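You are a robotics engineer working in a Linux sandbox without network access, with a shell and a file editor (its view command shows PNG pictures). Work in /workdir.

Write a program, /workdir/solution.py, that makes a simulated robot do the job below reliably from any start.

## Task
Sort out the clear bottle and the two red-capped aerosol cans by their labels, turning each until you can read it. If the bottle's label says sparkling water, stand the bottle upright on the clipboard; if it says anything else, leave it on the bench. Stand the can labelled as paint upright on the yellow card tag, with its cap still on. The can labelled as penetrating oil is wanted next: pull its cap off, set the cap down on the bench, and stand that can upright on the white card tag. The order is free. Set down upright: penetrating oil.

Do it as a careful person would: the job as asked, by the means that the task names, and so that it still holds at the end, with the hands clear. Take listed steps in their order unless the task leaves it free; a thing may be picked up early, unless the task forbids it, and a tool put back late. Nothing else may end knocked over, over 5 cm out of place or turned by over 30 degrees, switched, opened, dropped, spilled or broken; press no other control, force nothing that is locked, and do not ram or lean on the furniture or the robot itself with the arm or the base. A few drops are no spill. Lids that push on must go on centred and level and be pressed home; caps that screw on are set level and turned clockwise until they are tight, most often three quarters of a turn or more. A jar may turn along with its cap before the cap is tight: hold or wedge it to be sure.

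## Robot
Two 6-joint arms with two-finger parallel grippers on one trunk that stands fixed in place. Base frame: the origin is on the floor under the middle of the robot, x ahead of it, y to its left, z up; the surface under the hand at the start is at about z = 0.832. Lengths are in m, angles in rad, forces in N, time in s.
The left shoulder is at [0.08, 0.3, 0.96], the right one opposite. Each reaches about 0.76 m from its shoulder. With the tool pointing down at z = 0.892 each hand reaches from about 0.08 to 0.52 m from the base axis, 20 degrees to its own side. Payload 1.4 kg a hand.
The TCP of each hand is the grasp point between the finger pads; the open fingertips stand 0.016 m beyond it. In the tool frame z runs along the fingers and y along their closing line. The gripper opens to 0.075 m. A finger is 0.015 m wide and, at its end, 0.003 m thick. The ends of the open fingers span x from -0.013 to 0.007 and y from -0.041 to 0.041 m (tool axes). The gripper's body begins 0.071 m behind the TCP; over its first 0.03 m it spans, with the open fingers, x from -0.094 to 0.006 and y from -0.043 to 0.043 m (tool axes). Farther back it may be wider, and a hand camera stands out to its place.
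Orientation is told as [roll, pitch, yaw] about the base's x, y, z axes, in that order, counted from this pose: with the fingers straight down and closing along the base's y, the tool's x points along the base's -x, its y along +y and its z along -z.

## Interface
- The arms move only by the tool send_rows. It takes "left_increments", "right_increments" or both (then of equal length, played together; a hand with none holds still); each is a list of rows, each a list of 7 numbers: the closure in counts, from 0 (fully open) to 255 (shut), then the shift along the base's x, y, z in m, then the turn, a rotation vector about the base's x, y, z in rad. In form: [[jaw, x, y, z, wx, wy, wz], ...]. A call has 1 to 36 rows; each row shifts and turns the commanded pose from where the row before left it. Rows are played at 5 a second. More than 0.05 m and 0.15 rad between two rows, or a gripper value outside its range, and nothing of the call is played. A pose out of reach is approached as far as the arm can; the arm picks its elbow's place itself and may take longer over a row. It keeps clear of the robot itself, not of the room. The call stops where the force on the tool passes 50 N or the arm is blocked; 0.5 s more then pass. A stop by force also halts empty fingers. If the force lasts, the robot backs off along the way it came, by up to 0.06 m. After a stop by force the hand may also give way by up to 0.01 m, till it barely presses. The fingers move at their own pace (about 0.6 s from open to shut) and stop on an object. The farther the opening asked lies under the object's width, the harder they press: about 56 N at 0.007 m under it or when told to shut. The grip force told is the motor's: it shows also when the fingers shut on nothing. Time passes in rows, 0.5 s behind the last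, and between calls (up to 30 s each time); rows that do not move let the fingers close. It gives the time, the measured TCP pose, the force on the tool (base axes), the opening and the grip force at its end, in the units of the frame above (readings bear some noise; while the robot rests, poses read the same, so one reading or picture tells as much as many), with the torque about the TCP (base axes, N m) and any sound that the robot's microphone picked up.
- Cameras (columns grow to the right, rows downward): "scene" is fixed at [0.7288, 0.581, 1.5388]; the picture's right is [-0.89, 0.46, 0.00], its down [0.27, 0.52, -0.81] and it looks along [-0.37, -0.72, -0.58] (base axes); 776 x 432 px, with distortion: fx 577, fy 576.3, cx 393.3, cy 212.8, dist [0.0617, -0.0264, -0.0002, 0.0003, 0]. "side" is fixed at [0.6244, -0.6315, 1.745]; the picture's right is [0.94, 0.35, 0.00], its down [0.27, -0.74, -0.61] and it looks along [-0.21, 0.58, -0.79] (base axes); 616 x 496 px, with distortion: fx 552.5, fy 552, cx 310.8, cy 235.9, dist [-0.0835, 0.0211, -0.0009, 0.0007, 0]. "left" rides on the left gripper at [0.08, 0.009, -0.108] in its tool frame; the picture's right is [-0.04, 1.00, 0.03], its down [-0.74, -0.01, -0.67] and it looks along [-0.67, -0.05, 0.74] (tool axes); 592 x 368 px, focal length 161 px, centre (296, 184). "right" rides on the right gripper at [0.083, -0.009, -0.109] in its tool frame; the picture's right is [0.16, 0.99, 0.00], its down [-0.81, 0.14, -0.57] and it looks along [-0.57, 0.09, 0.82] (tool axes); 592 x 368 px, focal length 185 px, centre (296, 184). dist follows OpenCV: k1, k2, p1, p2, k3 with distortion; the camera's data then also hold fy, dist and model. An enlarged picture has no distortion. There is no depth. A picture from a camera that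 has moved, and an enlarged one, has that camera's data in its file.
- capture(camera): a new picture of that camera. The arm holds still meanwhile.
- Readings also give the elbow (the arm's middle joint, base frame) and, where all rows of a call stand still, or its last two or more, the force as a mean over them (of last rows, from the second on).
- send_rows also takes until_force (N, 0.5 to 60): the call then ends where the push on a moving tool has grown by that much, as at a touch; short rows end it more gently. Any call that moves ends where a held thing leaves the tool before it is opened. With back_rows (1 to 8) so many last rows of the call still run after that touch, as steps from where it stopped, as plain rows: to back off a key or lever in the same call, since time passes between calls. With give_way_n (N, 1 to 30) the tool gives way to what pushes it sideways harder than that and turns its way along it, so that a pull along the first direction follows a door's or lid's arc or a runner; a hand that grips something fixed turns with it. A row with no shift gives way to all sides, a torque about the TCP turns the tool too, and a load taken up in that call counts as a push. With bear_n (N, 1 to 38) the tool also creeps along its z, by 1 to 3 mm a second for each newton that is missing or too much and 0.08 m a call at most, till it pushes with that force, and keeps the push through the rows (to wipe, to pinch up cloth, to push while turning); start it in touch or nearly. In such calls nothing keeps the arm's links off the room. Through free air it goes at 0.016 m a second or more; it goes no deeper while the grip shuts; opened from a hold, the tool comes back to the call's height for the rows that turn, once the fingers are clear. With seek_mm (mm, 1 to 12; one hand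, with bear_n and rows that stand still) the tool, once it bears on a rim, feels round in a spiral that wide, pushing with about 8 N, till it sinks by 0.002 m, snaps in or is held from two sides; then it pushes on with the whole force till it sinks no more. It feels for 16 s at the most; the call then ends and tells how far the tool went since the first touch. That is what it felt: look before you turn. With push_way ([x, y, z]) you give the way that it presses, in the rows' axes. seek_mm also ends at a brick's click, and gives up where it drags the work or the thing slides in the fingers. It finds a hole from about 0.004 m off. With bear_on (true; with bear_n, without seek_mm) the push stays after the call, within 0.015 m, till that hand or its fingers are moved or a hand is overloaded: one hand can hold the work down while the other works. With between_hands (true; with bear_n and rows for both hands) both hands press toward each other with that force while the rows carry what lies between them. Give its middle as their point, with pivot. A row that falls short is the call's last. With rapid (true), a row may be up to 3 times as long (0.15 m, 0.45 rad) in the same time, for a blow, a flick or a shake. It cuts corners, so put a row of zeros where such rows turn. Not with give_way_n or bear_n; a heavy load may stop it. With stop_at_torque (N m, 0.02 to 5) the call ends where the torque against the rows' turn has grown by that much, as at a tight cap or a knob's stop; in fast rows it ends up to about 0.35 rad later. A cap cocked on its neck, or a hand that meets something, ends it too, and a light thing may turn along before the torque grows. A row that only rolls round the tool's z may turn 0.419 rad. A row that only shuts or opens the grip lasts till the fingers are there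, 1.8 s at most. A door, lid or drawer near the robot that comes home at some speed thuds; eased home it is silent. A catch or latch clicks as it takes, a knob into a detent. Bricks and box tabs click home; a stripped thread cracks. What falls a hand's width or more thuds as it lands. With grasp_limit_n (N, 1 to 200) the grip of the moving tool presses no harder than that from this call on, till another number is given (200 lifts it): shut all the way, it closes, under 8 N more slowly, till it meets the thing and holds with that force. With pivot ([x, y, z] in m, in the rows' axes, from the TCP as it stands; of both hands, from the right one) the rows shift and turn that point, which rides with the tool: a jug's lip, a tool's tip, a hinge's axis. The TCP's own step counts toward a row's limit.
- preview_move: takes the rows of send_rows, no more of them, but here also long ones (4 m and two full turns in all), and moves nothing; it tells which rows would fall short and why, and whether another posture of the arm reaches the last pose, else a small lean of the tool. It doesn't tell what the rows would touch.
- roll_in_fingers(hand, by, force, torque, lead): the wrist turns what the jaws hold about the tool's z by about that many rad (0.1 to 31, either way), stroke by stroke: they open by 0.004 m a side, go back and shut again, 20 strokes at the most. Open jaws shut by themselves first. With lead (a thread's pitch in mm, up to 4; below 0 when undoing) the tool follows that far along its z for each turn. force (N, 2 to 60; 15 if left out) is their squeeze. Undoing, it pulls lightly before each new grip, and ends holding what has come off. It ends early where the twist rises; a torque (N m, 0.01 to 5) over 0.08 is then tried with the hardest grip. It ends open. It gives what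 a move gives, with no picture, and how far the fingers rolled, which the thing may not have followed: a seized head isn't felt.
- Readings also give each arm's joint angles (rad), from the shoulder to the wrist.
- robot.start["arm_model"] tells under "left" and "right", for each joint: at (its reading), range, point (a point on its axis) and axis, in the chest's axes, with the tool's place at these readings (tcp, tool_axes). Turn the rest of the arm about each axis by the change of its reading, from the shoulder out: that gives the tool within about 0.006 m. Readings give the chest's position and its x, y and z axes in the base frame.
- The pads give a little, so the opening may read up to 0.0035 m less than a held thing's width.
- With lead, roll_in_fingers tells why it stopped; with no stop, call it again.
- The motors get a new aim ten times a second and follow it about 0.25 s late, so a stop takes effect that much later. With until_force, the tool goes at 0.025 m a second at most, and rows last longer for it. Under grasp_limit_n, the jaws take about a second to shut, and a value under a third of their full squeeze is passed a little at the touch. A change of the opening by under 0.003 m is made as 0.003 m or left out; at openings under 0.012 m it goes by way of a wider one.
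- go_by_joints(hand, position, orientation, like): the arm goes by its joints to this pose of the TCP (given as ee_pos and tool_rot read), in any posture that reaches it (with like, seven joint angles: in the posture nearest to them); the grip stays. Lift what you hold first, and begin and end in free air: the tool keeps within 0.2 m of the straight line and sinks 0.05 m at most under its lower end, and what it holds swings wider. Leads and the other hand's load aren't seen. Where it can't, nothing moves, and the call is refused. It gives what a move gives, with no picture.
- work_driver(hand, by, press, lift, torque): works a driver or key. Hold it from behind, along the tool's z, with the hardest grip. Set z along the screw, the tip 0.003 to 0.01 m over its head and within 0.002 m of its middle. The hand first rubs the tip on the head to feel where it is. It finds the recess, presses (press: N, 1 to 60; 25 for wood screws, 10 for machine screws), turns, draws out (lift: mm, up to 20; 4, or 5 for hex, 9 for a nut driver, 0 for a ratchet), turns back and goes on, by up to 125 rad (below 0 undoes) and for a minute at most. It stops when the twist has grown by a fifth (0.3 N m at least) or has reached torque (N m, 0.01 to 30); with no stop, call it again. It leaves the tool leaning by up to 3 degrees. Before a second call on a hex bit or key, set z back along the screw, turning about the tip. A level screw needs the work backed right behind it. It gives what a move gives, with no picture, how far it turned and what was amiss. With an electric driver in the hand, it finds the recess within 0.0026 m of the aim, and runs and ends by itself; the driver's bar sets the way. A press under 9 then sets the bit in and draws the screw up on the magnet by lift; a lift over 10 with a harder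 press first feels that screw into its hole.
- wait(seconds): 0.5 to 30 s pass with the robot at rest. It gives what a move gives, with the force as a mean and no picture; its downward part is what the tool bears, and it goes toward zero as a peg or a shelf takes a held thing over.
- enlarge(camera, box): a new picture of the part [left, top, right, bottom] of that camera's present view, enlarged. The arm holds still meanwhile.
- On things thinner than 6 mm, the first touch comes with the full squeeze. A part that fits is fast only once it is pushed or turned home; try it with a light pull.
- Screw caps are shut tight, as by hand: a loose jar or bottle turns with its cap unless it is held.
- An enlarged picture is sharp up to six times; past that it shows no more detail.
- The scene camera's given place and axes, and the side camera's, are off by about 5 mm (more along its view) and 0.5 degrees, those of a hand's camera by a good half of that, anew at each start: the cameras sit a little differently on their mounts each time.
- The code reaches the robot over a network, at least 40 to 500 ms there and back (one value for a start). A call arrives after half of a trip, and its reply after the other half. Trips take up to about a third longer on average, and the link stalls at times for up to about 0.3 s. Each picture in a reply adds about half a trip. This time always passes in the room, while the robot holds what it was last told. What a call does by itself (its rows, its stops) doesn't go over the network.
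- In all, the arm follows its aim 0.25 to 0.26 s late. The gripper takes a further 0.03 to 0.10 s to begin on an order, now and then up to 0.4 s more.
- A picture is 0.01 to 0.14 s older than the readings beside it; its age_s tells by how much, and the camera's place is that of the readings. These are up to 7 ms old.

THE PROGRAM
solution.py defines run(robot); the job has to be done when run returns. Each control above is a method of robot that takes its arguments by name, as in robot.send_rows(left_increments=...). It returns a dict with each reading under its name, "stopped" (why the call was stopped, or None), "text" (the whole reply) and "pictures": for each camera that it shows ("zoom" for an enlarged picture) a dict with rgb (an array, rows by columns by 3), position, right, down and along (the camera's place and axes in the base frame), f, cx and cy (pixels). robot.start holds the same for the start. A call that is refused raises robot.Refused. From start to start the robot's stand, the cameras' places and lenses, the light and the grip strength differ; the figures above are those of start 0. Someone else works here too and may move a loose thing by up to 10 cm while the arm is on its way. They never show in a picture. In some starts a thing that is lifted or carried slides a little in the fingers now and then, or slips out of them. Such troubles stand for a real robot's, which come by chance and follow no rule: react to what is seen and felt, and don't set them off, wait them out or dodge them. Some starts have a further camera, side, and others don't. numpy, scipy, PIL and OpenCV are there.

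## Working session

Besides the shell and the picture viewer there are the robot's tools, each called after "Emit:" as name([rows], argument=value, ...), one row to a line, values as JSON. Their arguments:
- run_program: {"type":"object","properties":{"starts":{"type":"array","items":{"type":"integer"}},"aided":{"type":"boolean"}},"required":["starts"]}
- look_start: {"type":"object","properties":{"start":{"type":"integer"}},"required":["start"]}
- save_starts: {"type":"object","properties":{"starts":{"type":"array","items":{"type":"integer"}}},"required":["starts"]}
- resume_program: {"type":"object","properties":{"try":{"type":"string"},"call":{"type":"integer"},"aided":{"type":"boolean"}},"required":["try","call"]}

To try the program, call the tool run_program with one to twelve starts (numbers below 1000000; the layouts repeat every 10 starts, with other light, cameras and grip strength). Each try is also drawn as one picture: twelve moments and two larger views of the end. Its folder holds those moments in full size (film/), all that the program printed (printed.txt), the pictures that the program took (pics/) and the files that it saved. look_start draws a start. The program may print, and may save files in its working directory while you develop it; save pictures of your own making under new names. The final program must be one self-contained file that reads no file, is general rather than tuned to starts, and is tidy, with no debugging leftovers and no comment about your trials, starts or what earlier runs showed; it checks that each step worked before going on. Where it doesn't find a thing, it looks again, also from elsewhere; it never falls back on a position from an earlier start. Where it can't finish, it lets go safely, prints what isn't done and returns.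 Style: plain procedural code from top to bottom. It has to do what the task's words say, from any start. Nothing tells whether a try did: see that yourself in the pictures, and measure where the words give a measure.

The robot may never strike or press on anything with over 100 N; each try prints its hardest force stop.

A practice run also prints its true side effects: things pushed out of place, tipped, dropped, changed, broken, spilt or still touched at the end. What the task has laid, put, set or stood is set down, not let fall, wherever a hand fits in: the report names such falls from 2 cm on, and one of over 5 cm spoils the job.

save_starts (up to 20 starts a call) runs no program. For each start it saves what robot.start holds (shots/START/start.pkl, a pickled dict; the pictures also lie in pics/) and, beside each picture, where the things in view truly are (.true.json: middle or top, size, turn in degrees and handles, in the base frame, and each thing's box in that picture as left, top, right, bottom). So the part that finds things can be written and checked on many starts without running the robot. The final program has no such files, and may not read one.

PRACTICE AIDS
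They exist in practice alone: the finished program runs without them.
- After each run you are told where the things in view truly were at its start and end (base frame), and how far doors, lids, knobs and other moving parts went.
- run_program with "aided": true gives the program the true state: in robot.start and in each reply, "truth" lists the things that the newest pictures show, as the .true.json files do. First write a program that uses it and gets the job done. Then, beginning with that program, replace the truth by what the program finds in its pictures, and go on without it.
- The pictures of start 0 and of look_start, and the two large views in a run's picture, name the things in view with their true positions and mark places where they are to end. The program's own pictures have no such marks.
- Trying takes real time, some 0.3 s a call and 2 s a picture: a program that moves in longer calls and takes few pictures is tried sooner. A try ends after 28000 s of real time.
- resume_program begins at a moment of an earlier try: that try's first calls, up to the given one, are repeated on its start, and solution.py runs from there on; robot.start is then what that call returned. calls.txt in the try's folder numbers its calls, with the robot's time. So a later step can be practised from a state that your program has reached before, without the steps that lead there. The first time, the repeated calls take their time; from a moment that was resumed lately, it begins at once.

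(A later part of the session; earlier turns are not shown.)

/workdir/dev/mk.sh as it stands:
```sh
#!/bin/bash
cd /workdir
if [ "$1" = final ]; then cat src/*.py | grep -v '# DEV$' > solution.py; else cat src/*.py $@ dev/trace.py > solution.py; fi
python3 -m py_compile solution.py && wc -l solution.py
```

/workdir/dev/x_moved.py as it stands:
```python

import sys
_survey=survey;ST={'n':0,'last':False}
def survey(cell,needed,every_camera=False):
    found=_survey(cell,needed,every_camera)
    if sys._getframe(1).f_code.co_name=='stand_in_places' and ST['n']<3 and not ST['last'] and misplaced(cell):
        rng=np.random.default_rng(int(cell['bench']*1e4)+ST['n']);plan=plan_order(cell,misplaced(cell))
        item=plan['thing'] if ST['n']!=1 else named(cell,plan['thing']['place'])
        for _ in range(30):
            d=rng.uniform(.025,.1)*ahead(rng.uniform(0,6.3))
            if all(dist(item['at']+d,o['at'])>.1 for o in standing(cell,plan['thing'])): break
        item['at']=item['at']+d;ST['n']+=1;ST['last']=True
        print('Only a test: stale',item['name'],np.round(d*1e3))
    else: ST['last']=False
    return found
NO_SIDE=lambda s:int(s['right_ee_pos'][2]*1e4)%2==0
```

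Emit:
run_program(starts=[83,76], aided=true)

```text
start 83: the program ran to its end; ended at 492 s after 380 calls; force stops 0; side effects: none; picture: runs/019_start83/film.png
truly, at the start (base frame, m): water bottle middle [0.487, -0.087, 0.933], turned 14.0 degrees; clipboard middle [0.557, -0.308, 0.837], turned 86.0 degrees; spray can middle [0.575, 0.108, 0.916], turned -160.0 degrees; bundle tag middle [0.677, -0.039, 0.827], turned 92.0 degrees; penetrating oil can middle [0.517, 0.249, 0.908], turned -7.0 degrees; bundle tag middle [0.442, 0.081, 0.827], turned 92.0 degrees; lid middle [0.517, 0.249, 0.98], turned -7.0 degrees; thin straight rod outer bend middle [0.565, 0.256, 0.83], turned to 0.0 degrees (shut 0.0, open 50.0); thin straight rod middle bend middle [0.568, 0.268, 0.83], turned to 0.0 degrees (shut 0.0, open 50.0); thin straight rod inner bend middle [0.571, 0.279, 0.83], turned to 0.0 degrees (shut 0.0, open 50.0); lid middle [0.487, -0.087, 1.037], turned 14.0 degrees; thin straight rod leg middle [0.545, 0.161, 0.83], turned to 0.0 degrees (shut 0.0, open 50.0); thin straight rod middle [0.592, 0.374, 0.83], turned -12.0 degrees; vacuum flask middle [0.565, -0.557, 0.953], turned 1.0 degrees; lid middle [0.575, 0.108, 1.0], turned -160.0 degrees; flask cup middle [0.565, -0.557, 1.059], turned 1.0 degrees
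truly, at the end (base frame, m): water bottle middle [0.553, -0.305, 0.938], turned 16.0 degrees; clipboard middle [0.557, -0.308, 0.837], turned 86.0 degrees; spray can middle [0.678, -0.039, 0.917], turned -159.0 degrees; bundle tag middle [0.677, -0.039, 0.827], turned 92.0 degrees; penetrating oil can middle [0.436, 0.078, 0.909], turned -23.0 degrees; bundle tag middle [0.442, 0.081, 0.827], turned 93.0 degrees; lid middle [0.553, -0.305, 1.041], turned 16.0 degrees; lid middle [0.51, 0.251, 0.85], turned 28.0 degrees; thin straight rod leg middle [0.545, 0.161, 0.83], turned to 0.0 degrees (shut 0.0, open 50.0); thin straight rod outer bend middle [0.565, 0.256, 0.83], turned to 0.0 degrees (shut 0.0, open 50.0); thin straight rod middle bend middle [0.568, 0.268, 0.83], turned to 0.0 degrees (shut 0.0, open 50.0); thin straight rod inner bend middle [0.571, 0.279, 0.83], turned to 0.0 degrees (shut 0.0, open 50.0); flask cup middle [0.565, -0.557, 1.059], turned 1.0 degrees
truly, parts that move: thin straight rod outer bend turns from 0 (shut) to 50 (open) degrees: 0 at the start, 0 to 0 on the way, 0 at the end; thin straight rod middle bend turns from 0 (shut) to 50 (open) degrees: 0 at the start, 0 to 0 on the way, 0 at the end; thin straight rod inner bend turns from 0 (shut) to 50 (open) degrees: 0 at the start, 0 to 0 on the way, 0 at the end; thin straight rod leg turns from 0 (shut) to 50 (open) degrees: 0 at the start, 0 to 0 on the way, 0 at the end; thin straight rod leg turns from 0 (shut) to 50 (open) degrees: 0 at the start, 0 to 0 on the way, 0 at the end; rusty thin straight rod leg turns from 0 (shut) to 50 (open) degrees: -0 at the start, -0 to -0 on the way, -0 at the end; thin straight rod leg turns from 0 (shut) to 50 (open) degrees: 0 at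 the start, 0 to 0 on the way, 0 at the end; rusty thin straight rod outer bend turns from 0 (shut) to 50 (open) degrees: -0 at the start, -0 to -0 on the way, -0 at the end
Only a test: off the edge [0.3102 0.0858 0.8313] 6.691906866074159

start 76: the program ran to its end; ended at 1234 s after 1226 calls; force stops 0; side effects: lubricant can tipped; lubricant can on the floor; lubricant can/cap on the floor; lubricant can was dropped, not set down; picture: runs/019_start76/film.png
truly, at the start (base frame, m): water bottle middle [0.484, 0.292, 0.948], turned 20.0 degrees; clipboard middle [0.549, -0.243, 0.851], turned 105.0 degrees; spray can middle [0.514, 0.17, 0.931], turned -180.0 degrees; bundle tag middle [0.654, 0.017, 0.842], turned 96.0 degrees; penetrating oil can middle [0.481, -0.037, 0.922], turned -8.0 degrees; bundle tag middle [0.412, 0.123, 0.842], turned 96.0 degrees; lid middle [0.484, 0.292, 1.052], turned 20.0 degrees; lid middle [0.514, 0.17, 1.014], turned -180.0 degrees; thin straight rod inner bend middle [0.58, 0.331, 0.845], turned to 0.0 degrees (shut 0.0, open 50.0); thin straight rod middle bend middle [0.581, 0.319, 0.845], turned to 0.0 degrees (shut 0.0, open 50.0); thin straight rod outer bend middle [0.582, 0.308, 0.845], turned to 0.0 degrees (shut 0.0, open 50.0); lid middle [0.481, -0.037, 0.994], turned -8.0 degrees; thin straight rod middle [0.57, 0.428, 0.845], turned 6.0 degrees; vacuum flask middle [0.317, 0.591, 0.968], turned -6.0 degrees; thin straight rod leg middle [0.592, 0.211, 0.845], turned to 0.0 degrees (shut 0.0, open 50.0); rusty thin straight rod inner bend middle [0.615, 0.329, 0.845], turned to -0.0 degrees (shut 0.0, open 50.0)
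truly, at the end (base frame, m): water bottle middle [0.557, -0.242, 0.952], turned -54.0 degrees; clipboard middle [0.549, -0.243, 0.851], turned 105.0 degrees; spray can middle [0.658, 0.008, 0.932], turned 121.0 degrees; bundle tag middle [0.654, 0.017, 0.842], turned 96.0 degrees; bundle tag middle [0.412, 0.123, 0.842], turned 96.0 degrees; lid middle [0.557, -0.242, 1.056], turned -54.0 degrees; flask cup middle [0.317, 0.591, 1.074], turned -6.0 degrees; vacuum flask middle [0.317, 0.591, 0.968], turned -6.0 degrees; thin straight rod outer bend middle [0.582, 0.308, 0.845], turned to 0.0 degrees (shut 0.0, open 50.0); thin straight rod middle bend middle [0.581, 0.319, 0.845], turned to 0.0 degrees (shut 0.0, open 50.0); thin straight rod inner bend middle [0.58, 0.331, 0.845], turned to 0.0 degrees (shut 0.0, open 50.0); thin straight rod leg middle [0.592, 0.211, 0.845], turned to 0.0 degrees (shut 0.0, open 50.0)
truly, parts that move: thin straight rod inner bend turns from 0 (shut) to 50 (open) degrees: 0 at the start, 0 to 0 on the way, 0 at the end; thin straight rod middle bend turns from 0 (shut) to 50 (open) degrees: 0 at the start, 0 to 0 on the way, 0 at the end; thin straight rod outer bend turns from 0 (shut) to 50 (open) degrees: 0 at the start, 0 to 0 on the way, 0 at the end; thin straight rod leg turns from 0 (shut) to 50 (open) degrees: 0 at the start, 0 to 0 on the way, 0 at the end; rusty thin straight rod inner bend turns from 0 (shut) to 50 (open) degrees: -0 at the start, -0 to -0 on the way, -0 at the end; thin straight rod leg turns from 0 (shut) to 50 (open) degrees: 0 at the start, 0 to 0 on the way, 0 at the end; rusty thin straight rod leg turns from 0 (shut) to 50 (open) degrees: -0 at the start, -0 to -0 on the way, -0 at the end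; thin straight rod leg turns from 0 (shut) to 50 (open) degrees: 0 at the start, 0 to 0 on the way, 0 at the end
Only a test: off the edge [0.2834 0.1252 0.8322] 4.620745152780788
Trouble: the other can is no longer seen where it was
Trouble: the other can isn't seen standing
Trouble: the other can isn't seen standing
Trouble: the other can isn't seen standing
Trouble: the other can isn't seen standing
Trouble: the other can isn't seen standing
Trouble: the oil can isn't seen standing
Trouble: the oil can isn't seen standing
Trouble: the oil can isn't seen standing
Trouble: the oil can isn't seen standing
Trouble: the oil can isn't seen standing
Trouble: the oil can isn't seen standing
Not done: the oil can's cap isn't off.
Trouble: the other can isn't seen standing
Trouble: the other can isn't seen standing
Trouble: the other can isn't seen standing
Trouble: the other can isn't seen standing
Trouble: the other can isn't seen standing
Trouble: the other can isn't seen standing
Not done: not every container is seen standing in its place.
Not done: the penetrating oil isn't on the white tag
```

```bash
cd /workdir; for s in 83 76; do n=$(grep -n "Only a test" runs/019_start$s/trace.txt | cut -d: -f1); tail -n +$n runs/019_start$s/trace.txt | grep -E "set_down|let_go|Nothing|hover|carry<" | grep -v -E "capture|enlarge" | head -32; echo; done
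```

```text
  #199 t278 l d-42,-35,-8 p482,221,133.9 r-47,16.0,0.6 L4.0 F-0,-0,-2 g64.4 carry<carry   
  #201 t280 l d-43,-41,-5 p441,180,132.5 r-57,15.7,0.1 L4.0 F4,0,-3 g64.4 carry<carry   
  #203 t282 l d-41,-41,-1 p397,139,130.2 r-64,15.9,-0.2 L4.0 F5,0,-3 g64.4 carry<carry   
  #205 t284 l d-37,-39,3 p360,101,131.4 r-69,15.4,-0.0 L4.0 F-2,0,-2 g64.4 carry<carry   
  #207 t286 l d-49,-17,3 p312,83,137.1 r-70,14.8,0.6 L4.0 F3,0,-2 g64.4 carry<carry   
hover [[4.0, 2.0, 0.0], [10.0, 3.0, 0.0]]
  #211 t289 l d-8,0,-25 p310,85,114.0 r-70,15.1,-0.1 L4.0 F0,2,2 g64.4 carry<carry   
  #212 t291 l d-8,6,-24 p304,90,92.9 r-69,18.8,-3.8 L0.0 F-1,0,2 g64.4 bear<set_down   
  #213 t292 l d-2,1,-4 p301,92,87.1 r-69,19.7,-4.4 L-0.7 F1,-0,-1 g64.4 bear<set_down   
  #214 t294 l d-2,1,-4 p299,93,83.6 r-69,20.4,-4.9 L-1.4 F0,1,1 g64.4 bear<set_down   
  #215 t296 l d13,-9,28 p308,86,101.1 r-70,16.9,-1.9 L4.0 F-0,-0,-5 g64.4 bear<set_down   
Nothing bears the other can there, so it goes back the way it came.
  #216 t297 l d3,-2,38 p312,82,139.8 r-70,14.0,0.8 L4.0 F1,-0,-5 g64.4 let_go<carry   
  #217 t299 l d47,20,-11 p358,102,134.8 r-69,15.1,0.3 L4.0 F-5,-1,-3 g64.4 let_go<carry   
  #218 t301 l d39,38,-5 p397,139,131.0 r-64,16.1,0.3 L4.0 F-4,-1,-2 g64.4 let_go<carry   
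  #219 t302 l d44,42,2 p441,180,131.4 r-57,16.0,-0.2 L4.0 F-3,-0,-2 g64.4 let_go<carry   
  #220 t304 l d42,42,5 p481,221,136.4 r-47,15.5,-0.2 L4.0 F-6,-0,-1 g64.4 let_go<carry   
  #221 t306 l d41,33,4 p523,255,135.8 r-29,13.9,-0.1 L4.0 F-4,0,-1 g64.4 let_go<carry   
  #222 t308 l d1,0,-28 p527,255,114.4 r-29,13.3,0.1 L4.0 F1,1,1 g64.4 set_down<let_go   
  #223 t310 l d-11,1,-33 p524,255,103.8 r-29,14.7,-0.6 L0.0 F-3,1,7 g64.4 bear<set_down   
  #224 t311 l d-2,0,-6 p524,255,103.6 r-29,14.7,-0.8 L-0.7 F-2,1,6 g64.4 bear<set_down   
  #225 t312 l d3,0,8 p524,255,104.1 r-29,14.7,-0.8 L0.3 F-3,0,3 g64.4 bear<set_down   
  #226 t314 l d0,0,0 p523,256,98.8 r-29,15.7,-1.4 L0.3 F-2,0,2 g74.9 set_jaws<let_go   
  #227 t317 l d-73,41,20 p450,296,112.2 r-29,16.3,-0.8 L0.0 F5,0,-1 g74.9 let_go<carry   
  #261 t356 l d-9,-15,-2 p516,239,136.3 r-32,15.5,-0.2 L4.0 F2,0,-4 g64.1 carry<carry   
  #263 t358 l d-16,-40,-5 p500,199,135.7 r-40,15.5,0.4 L4.0 F6,1,-3 g64.1 carry<carry   
  #265 t360 l d-20,-40,-4 p481,158,131.3 r-47,15.9,0.1 L4.0 F4,-1,-2 g64.1 carry<carry   
  #267 t363 l d-26,-38,2 p453,120,130.9 r-51,15.6,-0.4 L4.0 F3,-1,-2 g64.1 carry<carry   
  #269 t365 l d-13,-35,5 p441,86,136.1 r-50,15.2,-0.2 L4.0 F4,-0,-3 g64.1 carry<carry   
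hover [[1.0, 5.0, 0.0], [4.0, 3.0, 0.0]]
  #273 t368 l d-2,-5,-23 p440,83,119.1 r-50,14.5,0.3 L4.0 F0,1,1 g64.1 carry<carry   
  #274 t369 l d0,0,-10 p440,83,108.3 r-50,14.5,0.3 L4.0 F0,0,0 g64.1 set_down<let_go   

  #140 t212 r d-50,1,0 p448,-31,140.1 r43,14.6,0.0 L5.6 F4,2,-6 g64.1 carry<carry   
  #142 t215 r d-49,32,-11 p398,1,132.8 r59,16.1,-0.8 L5.6 F6,3,-6 g64.1 carry<carry   
  #144 t217 r d-39,40,0 p357,36,134.0 r69,15.4,-0.2 L5.6 F-4,-3,-3 g64.1 carry<carry   
  #146 t219 r d-38,46,4 p317,81,132.9 r72,15.5,0.1 L5.6 F-3,-3,-3 g64.1 carry<carry   
  #148 t222 r d-35,45,2 p288,126,138.9 r79,15.0,-0.0 L5.6 F-1,-0,-3 g64.1 carry<carry   
hover [[1.0, -2.0, 0.0]]
  #152 t224 r d-5,2,-26 p284,128,117.3 r80,15.4,0.1 L5.6 F1,0,0 g64.1 carry<carry   
  #153 t226 r d-7,-13,-53 p282,128,109.0 r81,16.6,0.3 L0.0 F-3,-4,2 g64.1 bear<set_down   
  #154 t228 r d-1,-2,-6 p282,129,108.7 r81,16.4,0.2 L-0.7 F-3,-4,3 g64.1 bear<set_down   
  #155 t229 r d2,3,9 p282,129,109.1 r81,16.2,0.1 L0.3 F-2,-3,2 g64.1 bear<set_down   
  #156 t232 r d0,0,0 p283,129,109.8 r81,16.2,0.0 L0.3 F-1,-2,-0 g75.0 set_jaws<let_go   
  #157 t234 r d-14,-83,20 p262,44,106.6 r81,19.9,2.3 L0.0 F1,3,-3 g75.0 let_go<carry   
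  #290 t372 l d-2,-40,0 p487,260,141.4 r-23,15.6,-0.1 L6.4 F-2,0,-9 g56.4 carry<carry   
  #292 t374 l d12,-41,0 p498,219,147.7 r-29,15.0,0.1 L6.4 F-5,1,-5 g56.4 carry<carry   
  #294 t376 l d21,-44,-3 p518,178,138.1 r-31,15.6,-0.2 L6.4 F-7,2,-3 g56.4 carry<carry   
hover [[1.0, 1.0, 0.0], [1.0, 3.0, 0.0]]
  #298 t378 l d0,-4,-18 p523,174,129.2 r-30,14.6,0.2 L6.4 F0,0,-0 g56.4 carry<carry   
  #299 t380 l d1,0,-13 p523,174,116.3 r-30,14.7,0.1 L6.4 F2,1,-1 g56.4 set_down<let_go   
  #300 t382 l d-16,4,-61 p525,173,112.8 r-30,14.7,-0.1 L0.0 F-6,2,5 g56.4 bear<set_down   
  #301 t383 l d-2,1,-6 p525,173,112.4 r-30,14.7,-0.2 L-0.7 F-5,2,7 g56.4 bear<set_down   
  #302 t384 l d3,-1,9 p525,173,112.9 r-30,14.6,-0.2 L0.3 F-4,2,4 g56.4 bear<set_down   
  #303 t386 l d0,0,0 p522,174,101.7 r-30,16.9,-1.0 L0.3 F-1,1,3 g75.0 set_jaws<let_go   
  #304 t388 l d-71,40,20 p452,214,112.5 r-29,18.1,-0.5 L0.0 F3,-0,-2 g75.0 let_go<carry   
  #383 t472 r d-5,-22,-3 p523,158,143.2 r33,15.4,-0.1 L6.4 F7,6,-4 g57.0 carry<carry   
  #385 t474 r d-2,-37,-7 p517,123,137.4 r30,16.1,0.0 L6.4 F-0,-2,-6 g57.0 carry<carry   
  #387 t476 r d4,-43,1 p522,78,141.9 r29,15.4,0.1 L6.4 F6,7,-5 g57.0 carry<carry   
  #389 t478 r d-1,-38,-4 p521,39,139.0 r30,15.1,-0.0 L6.4 F5,5,-4 g57.0 carry<carry   
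  #391 t480 r d0,-39,-1 p521,1,142.1 r30,15.3,-0.2 L6.4 F4,3,-4 g57.0 carry<carry   
  #393 t482 r d0,-41,-4 p520,-41,138.0 r30,15.6,-0.5 L6.4 F5,4,-4 g57.0 carry<carry   
  #395 t484 r d0,-40,0 p521,-79,142.8 r30,15.2,-0.3 L6.4 F4,2,-4 g57.0 carry<carry   
  #397 t486 r d7,-42,-4 p528,-121,142.2 r27,15.3,-0.3 L6.4 F6,3,-5 g57.0 carry<carry   
  #399 t489 r d26,-40,-1 p546,-160,142.2 r11,15.1,0.9 L6.4 F-5,-2,-4 g57.0 carry<carry   
```

View /workdir/runs/019_start76/film.png

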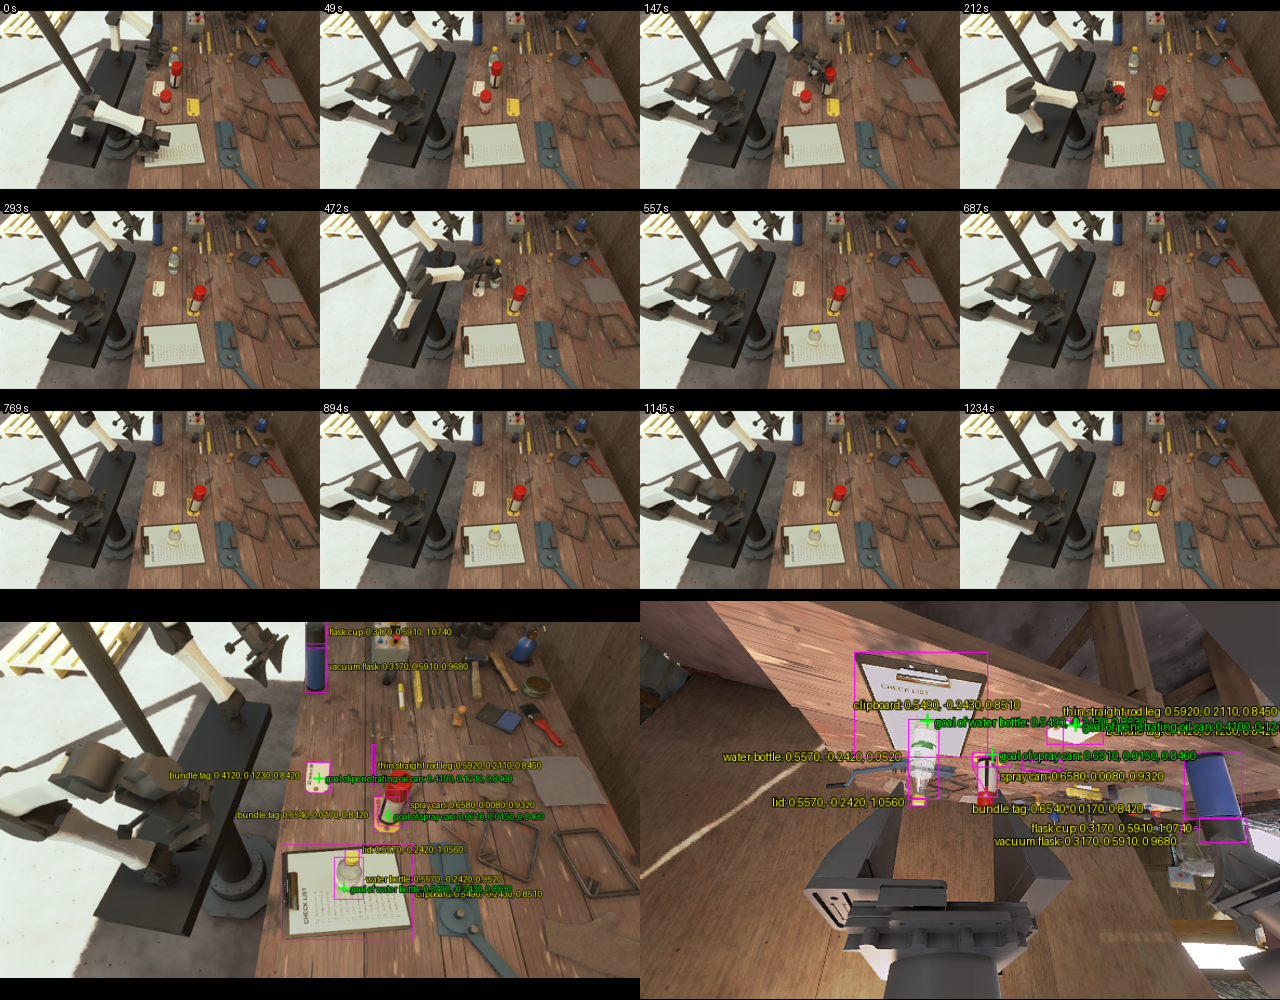

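```bash
cd /workdir; awk 'length>120 && !/# DEV$/ {print FILENAME": "FNR}' src/*.py; sed -n '/^def set_down/,/^def pull_apart/p' src/70_handle.py | head -70; dev/mk.sh dev/x_moved.py
```

```text
def set_down(cell, hand):
    """Lowers what the hand holds until it sinks no more. Tells whether the bench has taken its weight."""
    grip, weight = cell["grip"][hand], cell["load"][hand]
    for _ in range(4):
        pose = pose_of(cell, hand)
        above = pose[2] - grip["floor"] - grip["slid"]
        if above > 0.012:
            move(cell, hand, shifted(pose, up=0.004 - above), 0.06)
        elif cell["load"][hand]:
            bear(cell, **{hand: 0})
    for load in np.arange(-0.7, -5, -0.7):
        height = pose_of(cell, hand)[2]
        if height < grip["floor"] - 0.02 and grip["way"]:
            bear(cell, **{hand: weight})
            return False
        bear(cell, **{hand: load})
        if pose_of(cell, hand)[2] > height - 0.0012:
            break
    bear(cell, **{hand: load + 1})
    return True


def let_go(cell, hand):
    """Sets down what the hand holds, opens it, backs away from the thing as far as there's room, and parks."""
    thing, grip = cell["nearby"][hand], cell["grip"][hand]
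    if grip:
        while gap(cell, hand) > 0.045 and not set_down(cell, hand):
            print("Nothing bears", thing["name"], "there, so it goes back the way it came.")
            while grip["way"]:
                move(cell, hand, grip["way"].pop(), 0.08)
        thing["at"] = np.r_[pose_of(cell, hand)[:2], cell["bench"]]
    if cell["jaw"][hand] != OPEN:
        set_jaws(cell, hand, OPEN)
    cell["grip"][hand], cell["nearby"][hand], cell["load"][hand] = None, None, 0
    if thing is not None:
        pose = pose_of(cell, hand)
        way = np.linspace(pose, shifted(pose, back=max(STANDOFF - dist(pose, thing["at"]), 0), up=0.02), 7)
        free = np.cumprod(hazard(cell, hand, way[1:], thing) < hazard(cell, hand, pose, thing) + TOO_RISKY / 2)
        move(cell, hand, way[free.sum()], 0.06)
    park(cell, hand)


def carry(cell, plan):
    """Carries a container low and leg by leg. One that slides far in the fingers is set down for a new grip."""
    hand, thing, path = plan["hand"], plan["thing"], plan["path"]
    require(plan["cost"] < TOO_RISKY, "there is no safe way for " + thing["name"])
    print("carry", thing["name"], hand, round(plan["cost"]), np.round(path[[0, len(path) // 2, -1]][:, [0, 1, 3]] * [1000, 1000, 57.3]).tolist())  # DEV
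    grasp(cell, hand, thing, path[0], thing["shape"]["squeeze"])
    lift(cell, hand)
    for pose, height in [(pose, LIFT) for pose in legs_of(path)] + [(path[-1], 0.008)]:
        cell["grip"][hand]["way"].append(pose_of(cell, hand))
        slid = look_for_slide(cell, hand)
        if slid > 0.012 and outside_bench(cell, pose_of(cell, hand)) < 0.045:
            break
        if height < LIFT:
            look_from_outside(cell, hand)
        move(cell, hand, shifted(pose, up=cell["grip"][hand]["floor"] + slid + height - pose[2]), 0.08)
    let_go(cell, hand)


def pull_apart(cell, holder, puller):
1456 solution.py
```

Emit:
run_program(starts=[1433,81,85,87,89], aided=true)

```text
start 1433: the program ran to its end; ended at 574 s after 421 calls; force stops 0; side effects: none; picture: runs/020_start1433/film.png
truly, at the start (base frame, m): water bottle middle [0.487, -0.087, 0.933], turned 14.0 degrees; clipboard middle [0.557, -0.308, 0.837], turned 86.0 degrees; spray can middle [0.575, 0.108, 0.916], turned -160.0 degrees; bundle tag middle [0.677, -0.039, 0.827], turned 92.0 degrees; penetrating oil can middle [0.517, 0.249, 0.908], turned -7.0 degrees; bundle tag middle [0.442, 0.081, 0.827], turned 92.0 degrees; lid middle [0.517, 0.249, 0.98], turned -7.0 degrees; thin straight rod middle bend middle [0.568, 0.268, 0.83], turned to 0.0 degrees (shut 0.0, open 50.0); thin straight rod inner bend middle [0.571, 0.279, 0.83], turned to 0.0 degrees (shut 0.0, open 50.0); lid middle [0.487, -0.087, 1.037], turned 14.0 degrees; thin straight rod leg middle [0.545, 0.161, 0.83], turned to 0.0 degrees (shut 0.0, open 50.0); thin straight rod middle [0.592, 0.374, 0.83], turned -12.0 degrees; vacuum flask middle [0.565, -0.557, 0.953], turned 1.0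 degrees; lid middle [0.575, 0.108, 1.0], turned -160.0 degrees; flask cup middle [0.565, -0.557, 1.059], turned 1.0 degrees; rusty thin straight rod inner bend middle [0.656, 0.275, 0.83], turned to -0.0 degrees (shut 0.0, open 50.0)
truly, at the end (base frame, m): water bottle middle [0.554, -0.308, 0.938], turned 15.0 degrees; clipboard middle [0.557, -0.308, 0.837], turned 86.0 degrees; spray can middle [0.676, -0.042, 0.917], turned -160.0 degrees; bundle tag middle [0.677, -0.039, 0.827], turned 92.0 degrees; penetrating oil can middle [0.443, 0.082, 0.909], turned -8.0 degrees; bundle tag middle [0.443, 0.081, 0.827], turned 93.0 degrees; lid middle [0.554, -0.308, 1.041], turned 15.0 degrees; lid middle [0.511, 0.245, 0.85], turned 41.0 degrees; thin straight rod leg middle [0.545, 0.161, 0.83], turned to 0.0 degrees (shut 0.0, open 50.0); thin straight rod middle bend middle [0.568, 0.268, 0.83], turned to 0.0 degrees (shut 0.0, open 50.0); thin straight rod inner bend middle [0.571, 0.279, 0.83], turned to 0.0 degrees (shut 0.0, open 50.0); flask cup middle [0.565, -0.557, 1.059], turned 1.0 degrees
truly, parts that move: thin straight rod middle bend turns from 0 (shut) to 50 (open) degrees: 0 at the start, 0 to 0 on the way, 0 at the end; thin straight rod inner bend turns from 0 (shut) to 50 (open) degrees: 0 at the start, 0 to 0 on the way, 0 at the end; thin straight rod leg turns from 0 (shut) to 50 (open) degrees: 0 at the start, 0 to 0 on the way, 0 at the end; rusty thin straight rod inner bend turns from 0 (shut) to 50 (open) degrees: -0 at the start, -0 to -0 on the way, -0 at the end; thin straight rod outer bend turns from 0 (shut) to 50 (open) degrees: 0 at the start, 0 to 0 on the way, 0 at the end; rusty thin straight rod outer bend turns from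 0 (shut) to 50 (open) degrees: -0 at the start, -0 to -0 on the way, -0 at the end; rusty thin straight rod middle bend turns from 0 (shut) to 50 (open) degrees: -0 at the start, -0 to -0 on the way, -0 at the end; rusty thin straight rod leg turns from 0 (shut) to 50 (open) degrees: -0 at the start, -0 to -0 on the way, -0 at the end
Only a test: stale the bottle [-60.  50.   0.]
Trouble: the bottle seems to have moved
Only a test: stale yellow tag [-2. 34.  0.]
Trouble: yellow tag seems to have moved
Only a test: stale the other can [-25. -73.   0.]
Trouble: the other can seems to have moved

start 81: the program ran to its end; ended at 435 s after 317 calls; force stops 0; side effects: none; picture: runs/020_start81/film.png
truly, at the start (base frame, m): water bottle middle [0.426, -0.074, 0.943], turned -16.0 degrees; clipboard middle [0.477, -0.328, 0.846], turned 96.0 degrees; spray can middle [0.49, 0.081, 0.926], turned 170.0 degrees; bundle tag middle [0.603, -0.07, 0.837], turned 90.0 degrees; penetrating oil can middle [0.487, 0.26, 0.918], turned -11.0 degrees; bundle tag middle [0.373, 0.061, 0.837], turned 90.0 degrees; lid middle [0.487, 0.26, 0.99], turned -11.0 degrees; thin straight rod middle [0.562, 0.333, 0.84], turned -2.0 degrees; lid middle [0.426, -0.074, 1.047], turned -16.0 degrees; rusty thin straight rod middle [0.597, 0.341, 0.84], turned 0.0 degrees; lid middle [0.49, 0.081, 1.01], turned 170.0 degrees; thin straight rod leg middle [0.554, 0.115, 0.84], turned to 0.0 degrees (shut 0.0, open 50.0); rusty thin straight rod leg middle [0.596, 0.123, 0.84], turned to -0.0 degrees (shut 0.0, open 50.0); thin straight rod middle [0.652, 0.346, 0.84], turned 6.0 degrees; tape measure middle [0.546, 0.564, 0.871], turned 19.0 degrees; thin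 straight rod leg middle [0.676, 0.129, 0.84], turned to 0.0 degrees (shut 0.0, open 50.0)
truly, at the end (base frame, m): water bottle middle [0.483, -0.327, 0.947], turned -76.0 degrees; clipboard middle [0.477, -0.328, 0.846], turned 96.0 degrees; spray can middle [0.603, -0.071, 0.927], turned 144.0 degrees; bundle tag middle [0.603, -0.07, 0.837], turned 90.0 degrees; penetrating oil can middle [0.373, 0.059, 0.919], turned -11.0 degrees; bundle tag middle [0.374, 0.062, 0.837], turned 90.0 degrees; lid middle [0.483, -0.327, 1.051], turned -76.0 degrees; lid middle [0.474, 0.266, 0.86], turned 48.0 degrees; lid middle [0.603, -0.071, 1.011], turned 144.0 degrees; thin straight rod inner bend middle [0.559, 0.236, 0.84], turned to 0.0 degrees (shut 0.0, open 50.0); thin straight rod middle bend middle [0.558, 0.224, 0.84], turned to 0.0 degrees (shut 0.0, open 50.0); thin straight rod outer bend middle [0.558, 0.212, 0.84], turned to 0.0 degrees (shut 0.0, open 50.0); thin straight rod middle [0.562, 0.333, 0.84], turned -2.0 degrees
truly, parts that move: thin straight rod leg turns from 0 (shut) to 50 (open) degrees: 0 at the start, 0 to 0 on the way, 0 at the end; rusty thin straight rod leg turns from 0 (shut) to 50 (open) degrees: -0 at the start, -0 to -0 on the way, -0 at the end; thin straight rod leg turns from 0 (shut) to 50 (open) degrees: 0 at the start, 0 to 0 on the way, 0 at the end; thin straight rod leg turns from 0 (shut) to 50 (open) degrees: 0 at the start, 0 to 0 on the way, 0 at the end; thin straight rod inner bend turns from 0 (shut) to 50 (open) degrees: 0 at the start, 0 to 0 on the way, 0 at the end; thin straight rod middle bend turns from 0 (shut) to 50 (open) degrees: 0 at the start, 0 to 0 on the way, 0 at the end; thin straight rod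 outer bend turns from 0 (shut) to 50 (open) degrees: 0 at the start, 0 to 0 on the way, 0 at the end; rusty thin straight rod outer bend turns from 0 (shut) to 50 (open) degrees: -0 at the start, -0 to -0 on the way, -0 at the end
Only a test: stale one can [42. 47.  0.]
Trouble: one can seems to have moved
Only a test: stale white tag [ 73. -17.   0.]

start 85: the program ran to its end; ended at 369 s after 339 calls; force stops 0; side effects: none; picture: runs/020_start85/film.png
truly, at the start (base frame, m): water bottle middle [0.444, -0.048, 0.938], turned -5.0 degrees; clipboard middle [0.482, -0.255, 0.84], turned 87.0 degrees; spray can middle [0.497, 0.143, 0.921], turned -166.0 degrees; bundle tag middle [0.605, 0.004, 0.832], turned 93.0 degrees; penetrating oil can middle [0.468, 0.295, 0.912], turned -12.0 degrees; bundle tag middle [0.369, 0.123, 0.832], turned 93.0 degrees; lid middle [0.468, 0.295, 0.984], turned -12.0 degrees; thin straight rod inner bend middle [0.532, 0.309, 0.835], turned to -0.0 degrees (shut 0.0, open 50.0); thin straight rod middle bend middle [0.534, 0.297, 0.835], turned to -0.0 degrees (shut 0.0, open 50.0); thin straight rod outer bend middle [0.535, 0.286, 0.835], turned to 0.0 degrees (shut 0.0, open 50.0); thin straight rod middle [0.519, 0.405, 0.835], turned 8.0 degrees; vacuum flask middle [0.436, 0.514, 0.958], turned 96.0 degrees; rusty thin straight rod inner bend middle [0.57, 0.306, 0.835], turned to -0.0 degrees (shut 0.0, open 50.0); rusty thin straight rod middle bend middle [0.571, 0.294, 0.835], turned to -0.0 degrees (shut 0.0, open 50.0); thin straight rod leg middle [0.549, 0.189, 0.835], turned to 0.0 degrees (shut 0.0, open 50.0); rusty thin straight rod outer bend middle [0.573, 0.282, 0.835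], turned to -0.0 degrees (shut 0.0, open 50.0)
truly, at the end (base frame, m): water bottle middle [0.488, -0.264, 0.942], turned -15.0 degrees; clipboard middle [0.482, -0.255, 0.84], turned 87.0 degrees; spray can middle [0.599, 0.003, 0.922], turned -166.0 degrees; bundle tag middle [0.605, 0.004, 0.832], turned 93.0 degrees; penetrating oil can middle [0.371, 0.119, 0.913], turned -43.0 degrees; bundle tag middle [0.369, 0.124, 0.832], turned 93.0 degrees; lid middle [0.488, -0.264, 1.045], turned -15.0 degrees; flask cup middle [0.436, 0.514, 1.064], turned 96.0 degrees; lid middle [0.452, 0.295, 0.854], turned 10.0 degrees; vacuum flask middle [0.436, 0.514, 0.958], turned 96.0 degrees; thin straight rod inner bend middle [0.532, 0.309, 0.835], turned to -0.0 degrees (shut 0.0, open 50.0); thin straight rod middle bend middle [0.534, 0.297, 0.835], turned to -0.0 degrees (shut 0.0, open 50.0); thin straight rod outer bend middle [0.535, 0.286, 0.835], turned to 0.0 degrees (shut 0.0, open 50.0); thin straight rod middle [0.519, 0.405, 0.835], turned 8.0 degrees; thin straight rod leg middle [0.549, 0.189, 0.835], turned to 0.0 degrees (shut 0.0, open 50.0); rusty thin straight rod inner bend middle [0.57, 0.306, 0.835], turned to -0.0 degrees (shut 0.0, open 50.0)
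truly, parts that move: thin straight rod inner bend turns from 0 (shut) to 50 (open) degrees: -0 at the start, -0 to -0 on the way, -0 at the end; thin straight rod middle bend turns from 0 (shut) to 50 (open) degrees: -0 at the start, -0 to -0 on the way, -0 at the end; thin straight rod outer bend turns from 0 (shut) to 50 (open) degrees: 0 at the start, 0 to 0 on the way, 0 at the end; rusty thin straight rod inner bend turns from 0 (shut) to 50 (open) degrees: -0 at the start, -0 to -0 on the way, -0 at the end; rusty thin straight rod middle bend turns from 0 (shut) to 50 (open) degrees: -0 at the start, -0 to -0 on the way, -0 at the end; thin straight rod leg turns from 0 (shut) to 50 (open) degrees: 0 at the start, 0 to 0 on the way, 0 at the end; rusty thin straight rod outer bend turns from 0 (shut) to 50 (open) degrees: -0 at the start, -0 to -0 on the way, -0 at the end; rusty thin straight rod leg turns from 0 (shut) to 50 (open) degrees: -0 at the start, -0 to -0 on the way, -0 at the end
Only a test: stale the bottle [-60.  15.   0.]
Trouble: the bottle seems to have moved
Only a test: stale yellow tag [ 49. -69.   0.]
Trouble: yellow tag seems to have moved
Only a test: stale the other can [-12.  26.   0.]
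Trouble: the other can seems to have moved

start 87: the program ran to its end; ended at 644 s after 500 calls; force stops 0; side effects: none; picture: runs/020_start87/film.png
truly, at the start (base frame, m): water bottle middle [0.451, -0.083, 0.945], turned 8.0 degrees; clipboard middle [0.471, -0.329, 0.848], turned 80.0 degrees; spray can middle [0.502, 0.062, 0.928], turned -175.0 degrees; bundle tag middle [0.609, -0.08, 0.839], turned 87.0 degrees; penetrating oil can middle [0.513, 0.243, 0.919], turned 10.0 degrees; bundle tag middle [0.385, 0.061, 0.839], turned 87.0 degrees; lid middle [0.513, 0.243, 0.991], turned 10.0 degrees; lid middle [0.451, -0.083, 1.048], turned 8.0 degrees; thin straight rod inner bend middle [0.581, 0.242, 0.841], turned to 0.0 degrees (shut 0.0, open 50.0); thin straight rod middle [0.586, 0.339, 0.841], turned -3.0 degrees; thin straight rod middle bend middle [0.581, 0.23, 0.841], turned to 0.0 degrees (shut 0.0, open 50.0); thin straight rod outer bend middle [0.58, 0.218, 0.841], turned to 0.0 degrees (shut 0.0, open 50.0); rusty thin straight rod middle [0.62, 0.332, 0.841], turned -3.0 degrees; rusty thin straight rod inner bend middle [0.616, 0.235, 0.841], turned to -0.0 degrees (shut 0.0, open 50.0); rusty thin straight rod middle bend middle [0.615, 0.223, 0.841], turned to -0.0 degrees (shut 0.0, open 50.0); rusty thin straight rod outer bend middle [0.615, 0.211, 0.841], turned to -0.0 degrees (shut 0.0, open 50.0)
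truly, at the end (base frame, m): water bottle middle [0.552, -0.342, 0.949], turned 38.0 degrees; clipboard middle [0.471, -0.329, 0.848], turned 80.0 degrees; spray can middle [0.611, -0.077, 0.929], turned -175.0 degrees; bundle tag middle [0.609, -0.08, 0.839], turned 87.0 degrees; penetrating oil can middle [0.38, 0.062, 0.92], turned -22.0 degrees; bundle tag middle [0.386, 0.06, 0.839], turned 87.0 degrees; lid middle [0.552, -0.342, 1.053], turned 38.0 degrees; lid middle [0.511, 0.249, 0.861], turned 26.0 degrees; lid middle [0.611, -0.077, 1.012], turned -175.0 degrees; thin straight rod inner bend middle [0.581, 0.242, 0.841], turned to 0.0 degrees (shut 0.0, open 50.0); thin straight rod middle bend middle [0.581, 0.23, 0.841], turned to 0.0 degrees (shut 0.0, open 50.0); thin straight rod outer bend middle [0.58, 0.218, 0.841], turned to 0.0 degrees (shut 0.0, open 50.0); thin straight rod middle [0.586, 0.339, 0.841], turned -3.0 degrees
truly, parts that move: thin straight rod inner bend turns from 0 (shut) to 50 (open) degrees: 0 at the start, 0 to 0 on the way, 0 at the end; thin straight rod middle bend turns from 0 (shut) to 50 (open) degrees: 0 at the start, 0 to 0 on the way, 0 at the end; thin straight rod outer bend turns from 0 (shut) to 50 (open) degrees: 0 at the start, 0 to 0 on the way, 0 at the end; rusty thin straight rod inner bend turns from 0 (shut) to 50 (open) degrees: -0 at the start, -0 to -0 on the way, -0 at the end; rusty thin straight rod middle bend turns from 0 (shut) to 50 (open) degrees: -0 at the start, -0 to -0 on the way, -0 at the end; rusty thin straight rod outer bend turns from 0 (shut) to 50 (open) degrees: -0 at the start, -0 to -0 on the way, -0 at the end; thin straight rod leg turns from 0 (shut) to 50 (open) degrees: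 0 at the start, 0 to 0 on the way, 0 at the end; rusty thin straight rod leg turns from 0 (shut) to 50 (open) degrees: -0 at the start, -0 to -0 on the way, -0 at the end
Only a test: stale the bottle [-60.  15.   0.]
Trouble: the bottle seems to have moved
Only a test: stale yellow tag [ 49. -69.   0.]
Trouble: yellow tag seems to have moved
Only a test: stale one can [-12.  26.   0.]
Trouble: one can seems to have moved
Trouble: clipboard seems to have moved

start 89: the program ran to its end; ended at 429 s after 352 calls; force stops 0; side effects: none; picture: runs/020_start89/film.png
truly, at the start (base frame, m): water bottle middle [0.474, -0.048, 0.93], turned 0.0 degrees; clipboard middle [0.551, -0.245, 0.832], turned 115.0 degrees; spray can middle [0.536, 0.16, 0.913], turned -167.0 degrees; bundle tag middle [0.653, 0.001, 0.824], turned 97.0 degrees; penetrating oil can middle [0.479, 0.281, 0.904], turned 18.0 degrees; bundle tag middle [0.41, 0.104, 0.824], turned 97.0 degrees; lid middle [0.479, 0.281, 0.977], turned 18.0 degrees; vacuum flask middle [0.444, 0.46, 0.95], turned 179.0 degrees; thin straight rod inner bend middle [0.569, 0.299, 0.827], turned to 0.0 degrees (shut 0.0, open 50.0); thin straight rod middle [0.55, 0.394, 0.827], turned 11.0 degrees; thin straight rod middle bend middle [0.571, 0.287, 0.827], turned to 0.0 degrees (shut 0.0, open 50.0); thin straight rod outer bend middle [0.573, 0.275, 0.827], turned to 0.0 degrees (shut 0.0, open 50.0); flask cup middle [0.444, 0.46, 1.056], turned 179.0 degrees; lid middle [0.536, 0.16, 0.997], turned -167.0 degrees; lid middle [0.474, -0.048, 1.034], turned 0.0 degrees; rusty thin straight rod inner bend middle [0.609, 0.313, 0.827], turned to -0.0 degrees (shut 0.0, open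 50.0)
truly, at the end (base frame, m): water bottle middle [0.557, -0.245, 0.934], turned -25.0 degrees; clipboard middle [0.551, -0.245, 0.832], turned 115.0 degrees; spray can middle [0.653, 0.002, 0.914], turned -171.0 degrees; bundle tag middle [0.653, 0.001, 0.824], turned 97.0 degrees; penetrating oil can middle [0.41, 0.096, 0.905], turned -18.0 degrees; bundle tag middle [0.41, 0.104, 0.824], turned 97.0 degrees; flask cup middle [0.444, 0.46, 1.056], turned 179.0 degrees; lid middle [0.557, -0.245, 1.038], turned -25.0 degrees; vacuum flask middle [0.444, 0.46, 0.95], turned 179.0 degrees; lid middle [0.465, 0.276, 0.846], turned 51.0 degrees; thin straight rod inner bend middle [0.569, 0.299, 0.827], turned to 0.0 degrees (shut 0.0, open 50.0); thin straight rod middle bend middle [0.571, 0.287, 0.827], turned to 0.0 degrees (shut 0.0, open 50.0); thin straight rod outer bend middle [0.573, 0.275, 0.827], turned to 0.0 degrees (shut 0.0, open 50.0); thin straight rod middle [0.55, 0.394, 0.827], turned 11.0 degrees
truly, parts that move: thin straight rod inner bend turns from 0 (shut) to 50 (open) degrees: 0 at the start, 0 to 0 on the way, 0 at the end; thin straight rod middle bend turns from 0 (shut) to 50 (open) degrees: 0 at the start, 0 to 0 on the way, 0 at the end; thin straight rod outer bend turns from 0 (shut) to 50 (open) degrees: 0 at the start, 0 to 0 on the way, 0 at the end; rusty thin straight rod inner bend turns from 0 (shut) to 50 (open) degrees: -0 at the start, -0 to -0 on the way, -0 at the end; thin straight rod leg turns from 0 (shut) to 50 (open) degrees: 0 at the start, 0 to 0 on the way, 0 at the end; rusty thin straight rod leg turns from 0 (shut) to 50 (open) degrees: -0 at the start, -0 to -0 on the way, -0 at the end; rusty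 thin straight rod outer bend turns from 0 (shut) to 50 (open) degrees: -0 at the start, -0 to -0 on the way, -0 at the end; thin straight rod leg turns from 0 (shut) to 50 (open) degrees: 0 at the start, 0 to 0 on the way, 0 at the end
Only a test: stale the bottle [ 73. -17.   0.]
Trouble: the bottle seems to have moved
Only a test: stale yellow tag [-60.  15.   0.]
Trouble: yellow tag seems to have moved
Only a test: stale the other can [ 49. -69.   0.]
Trouble: the other can seems to have moved
```

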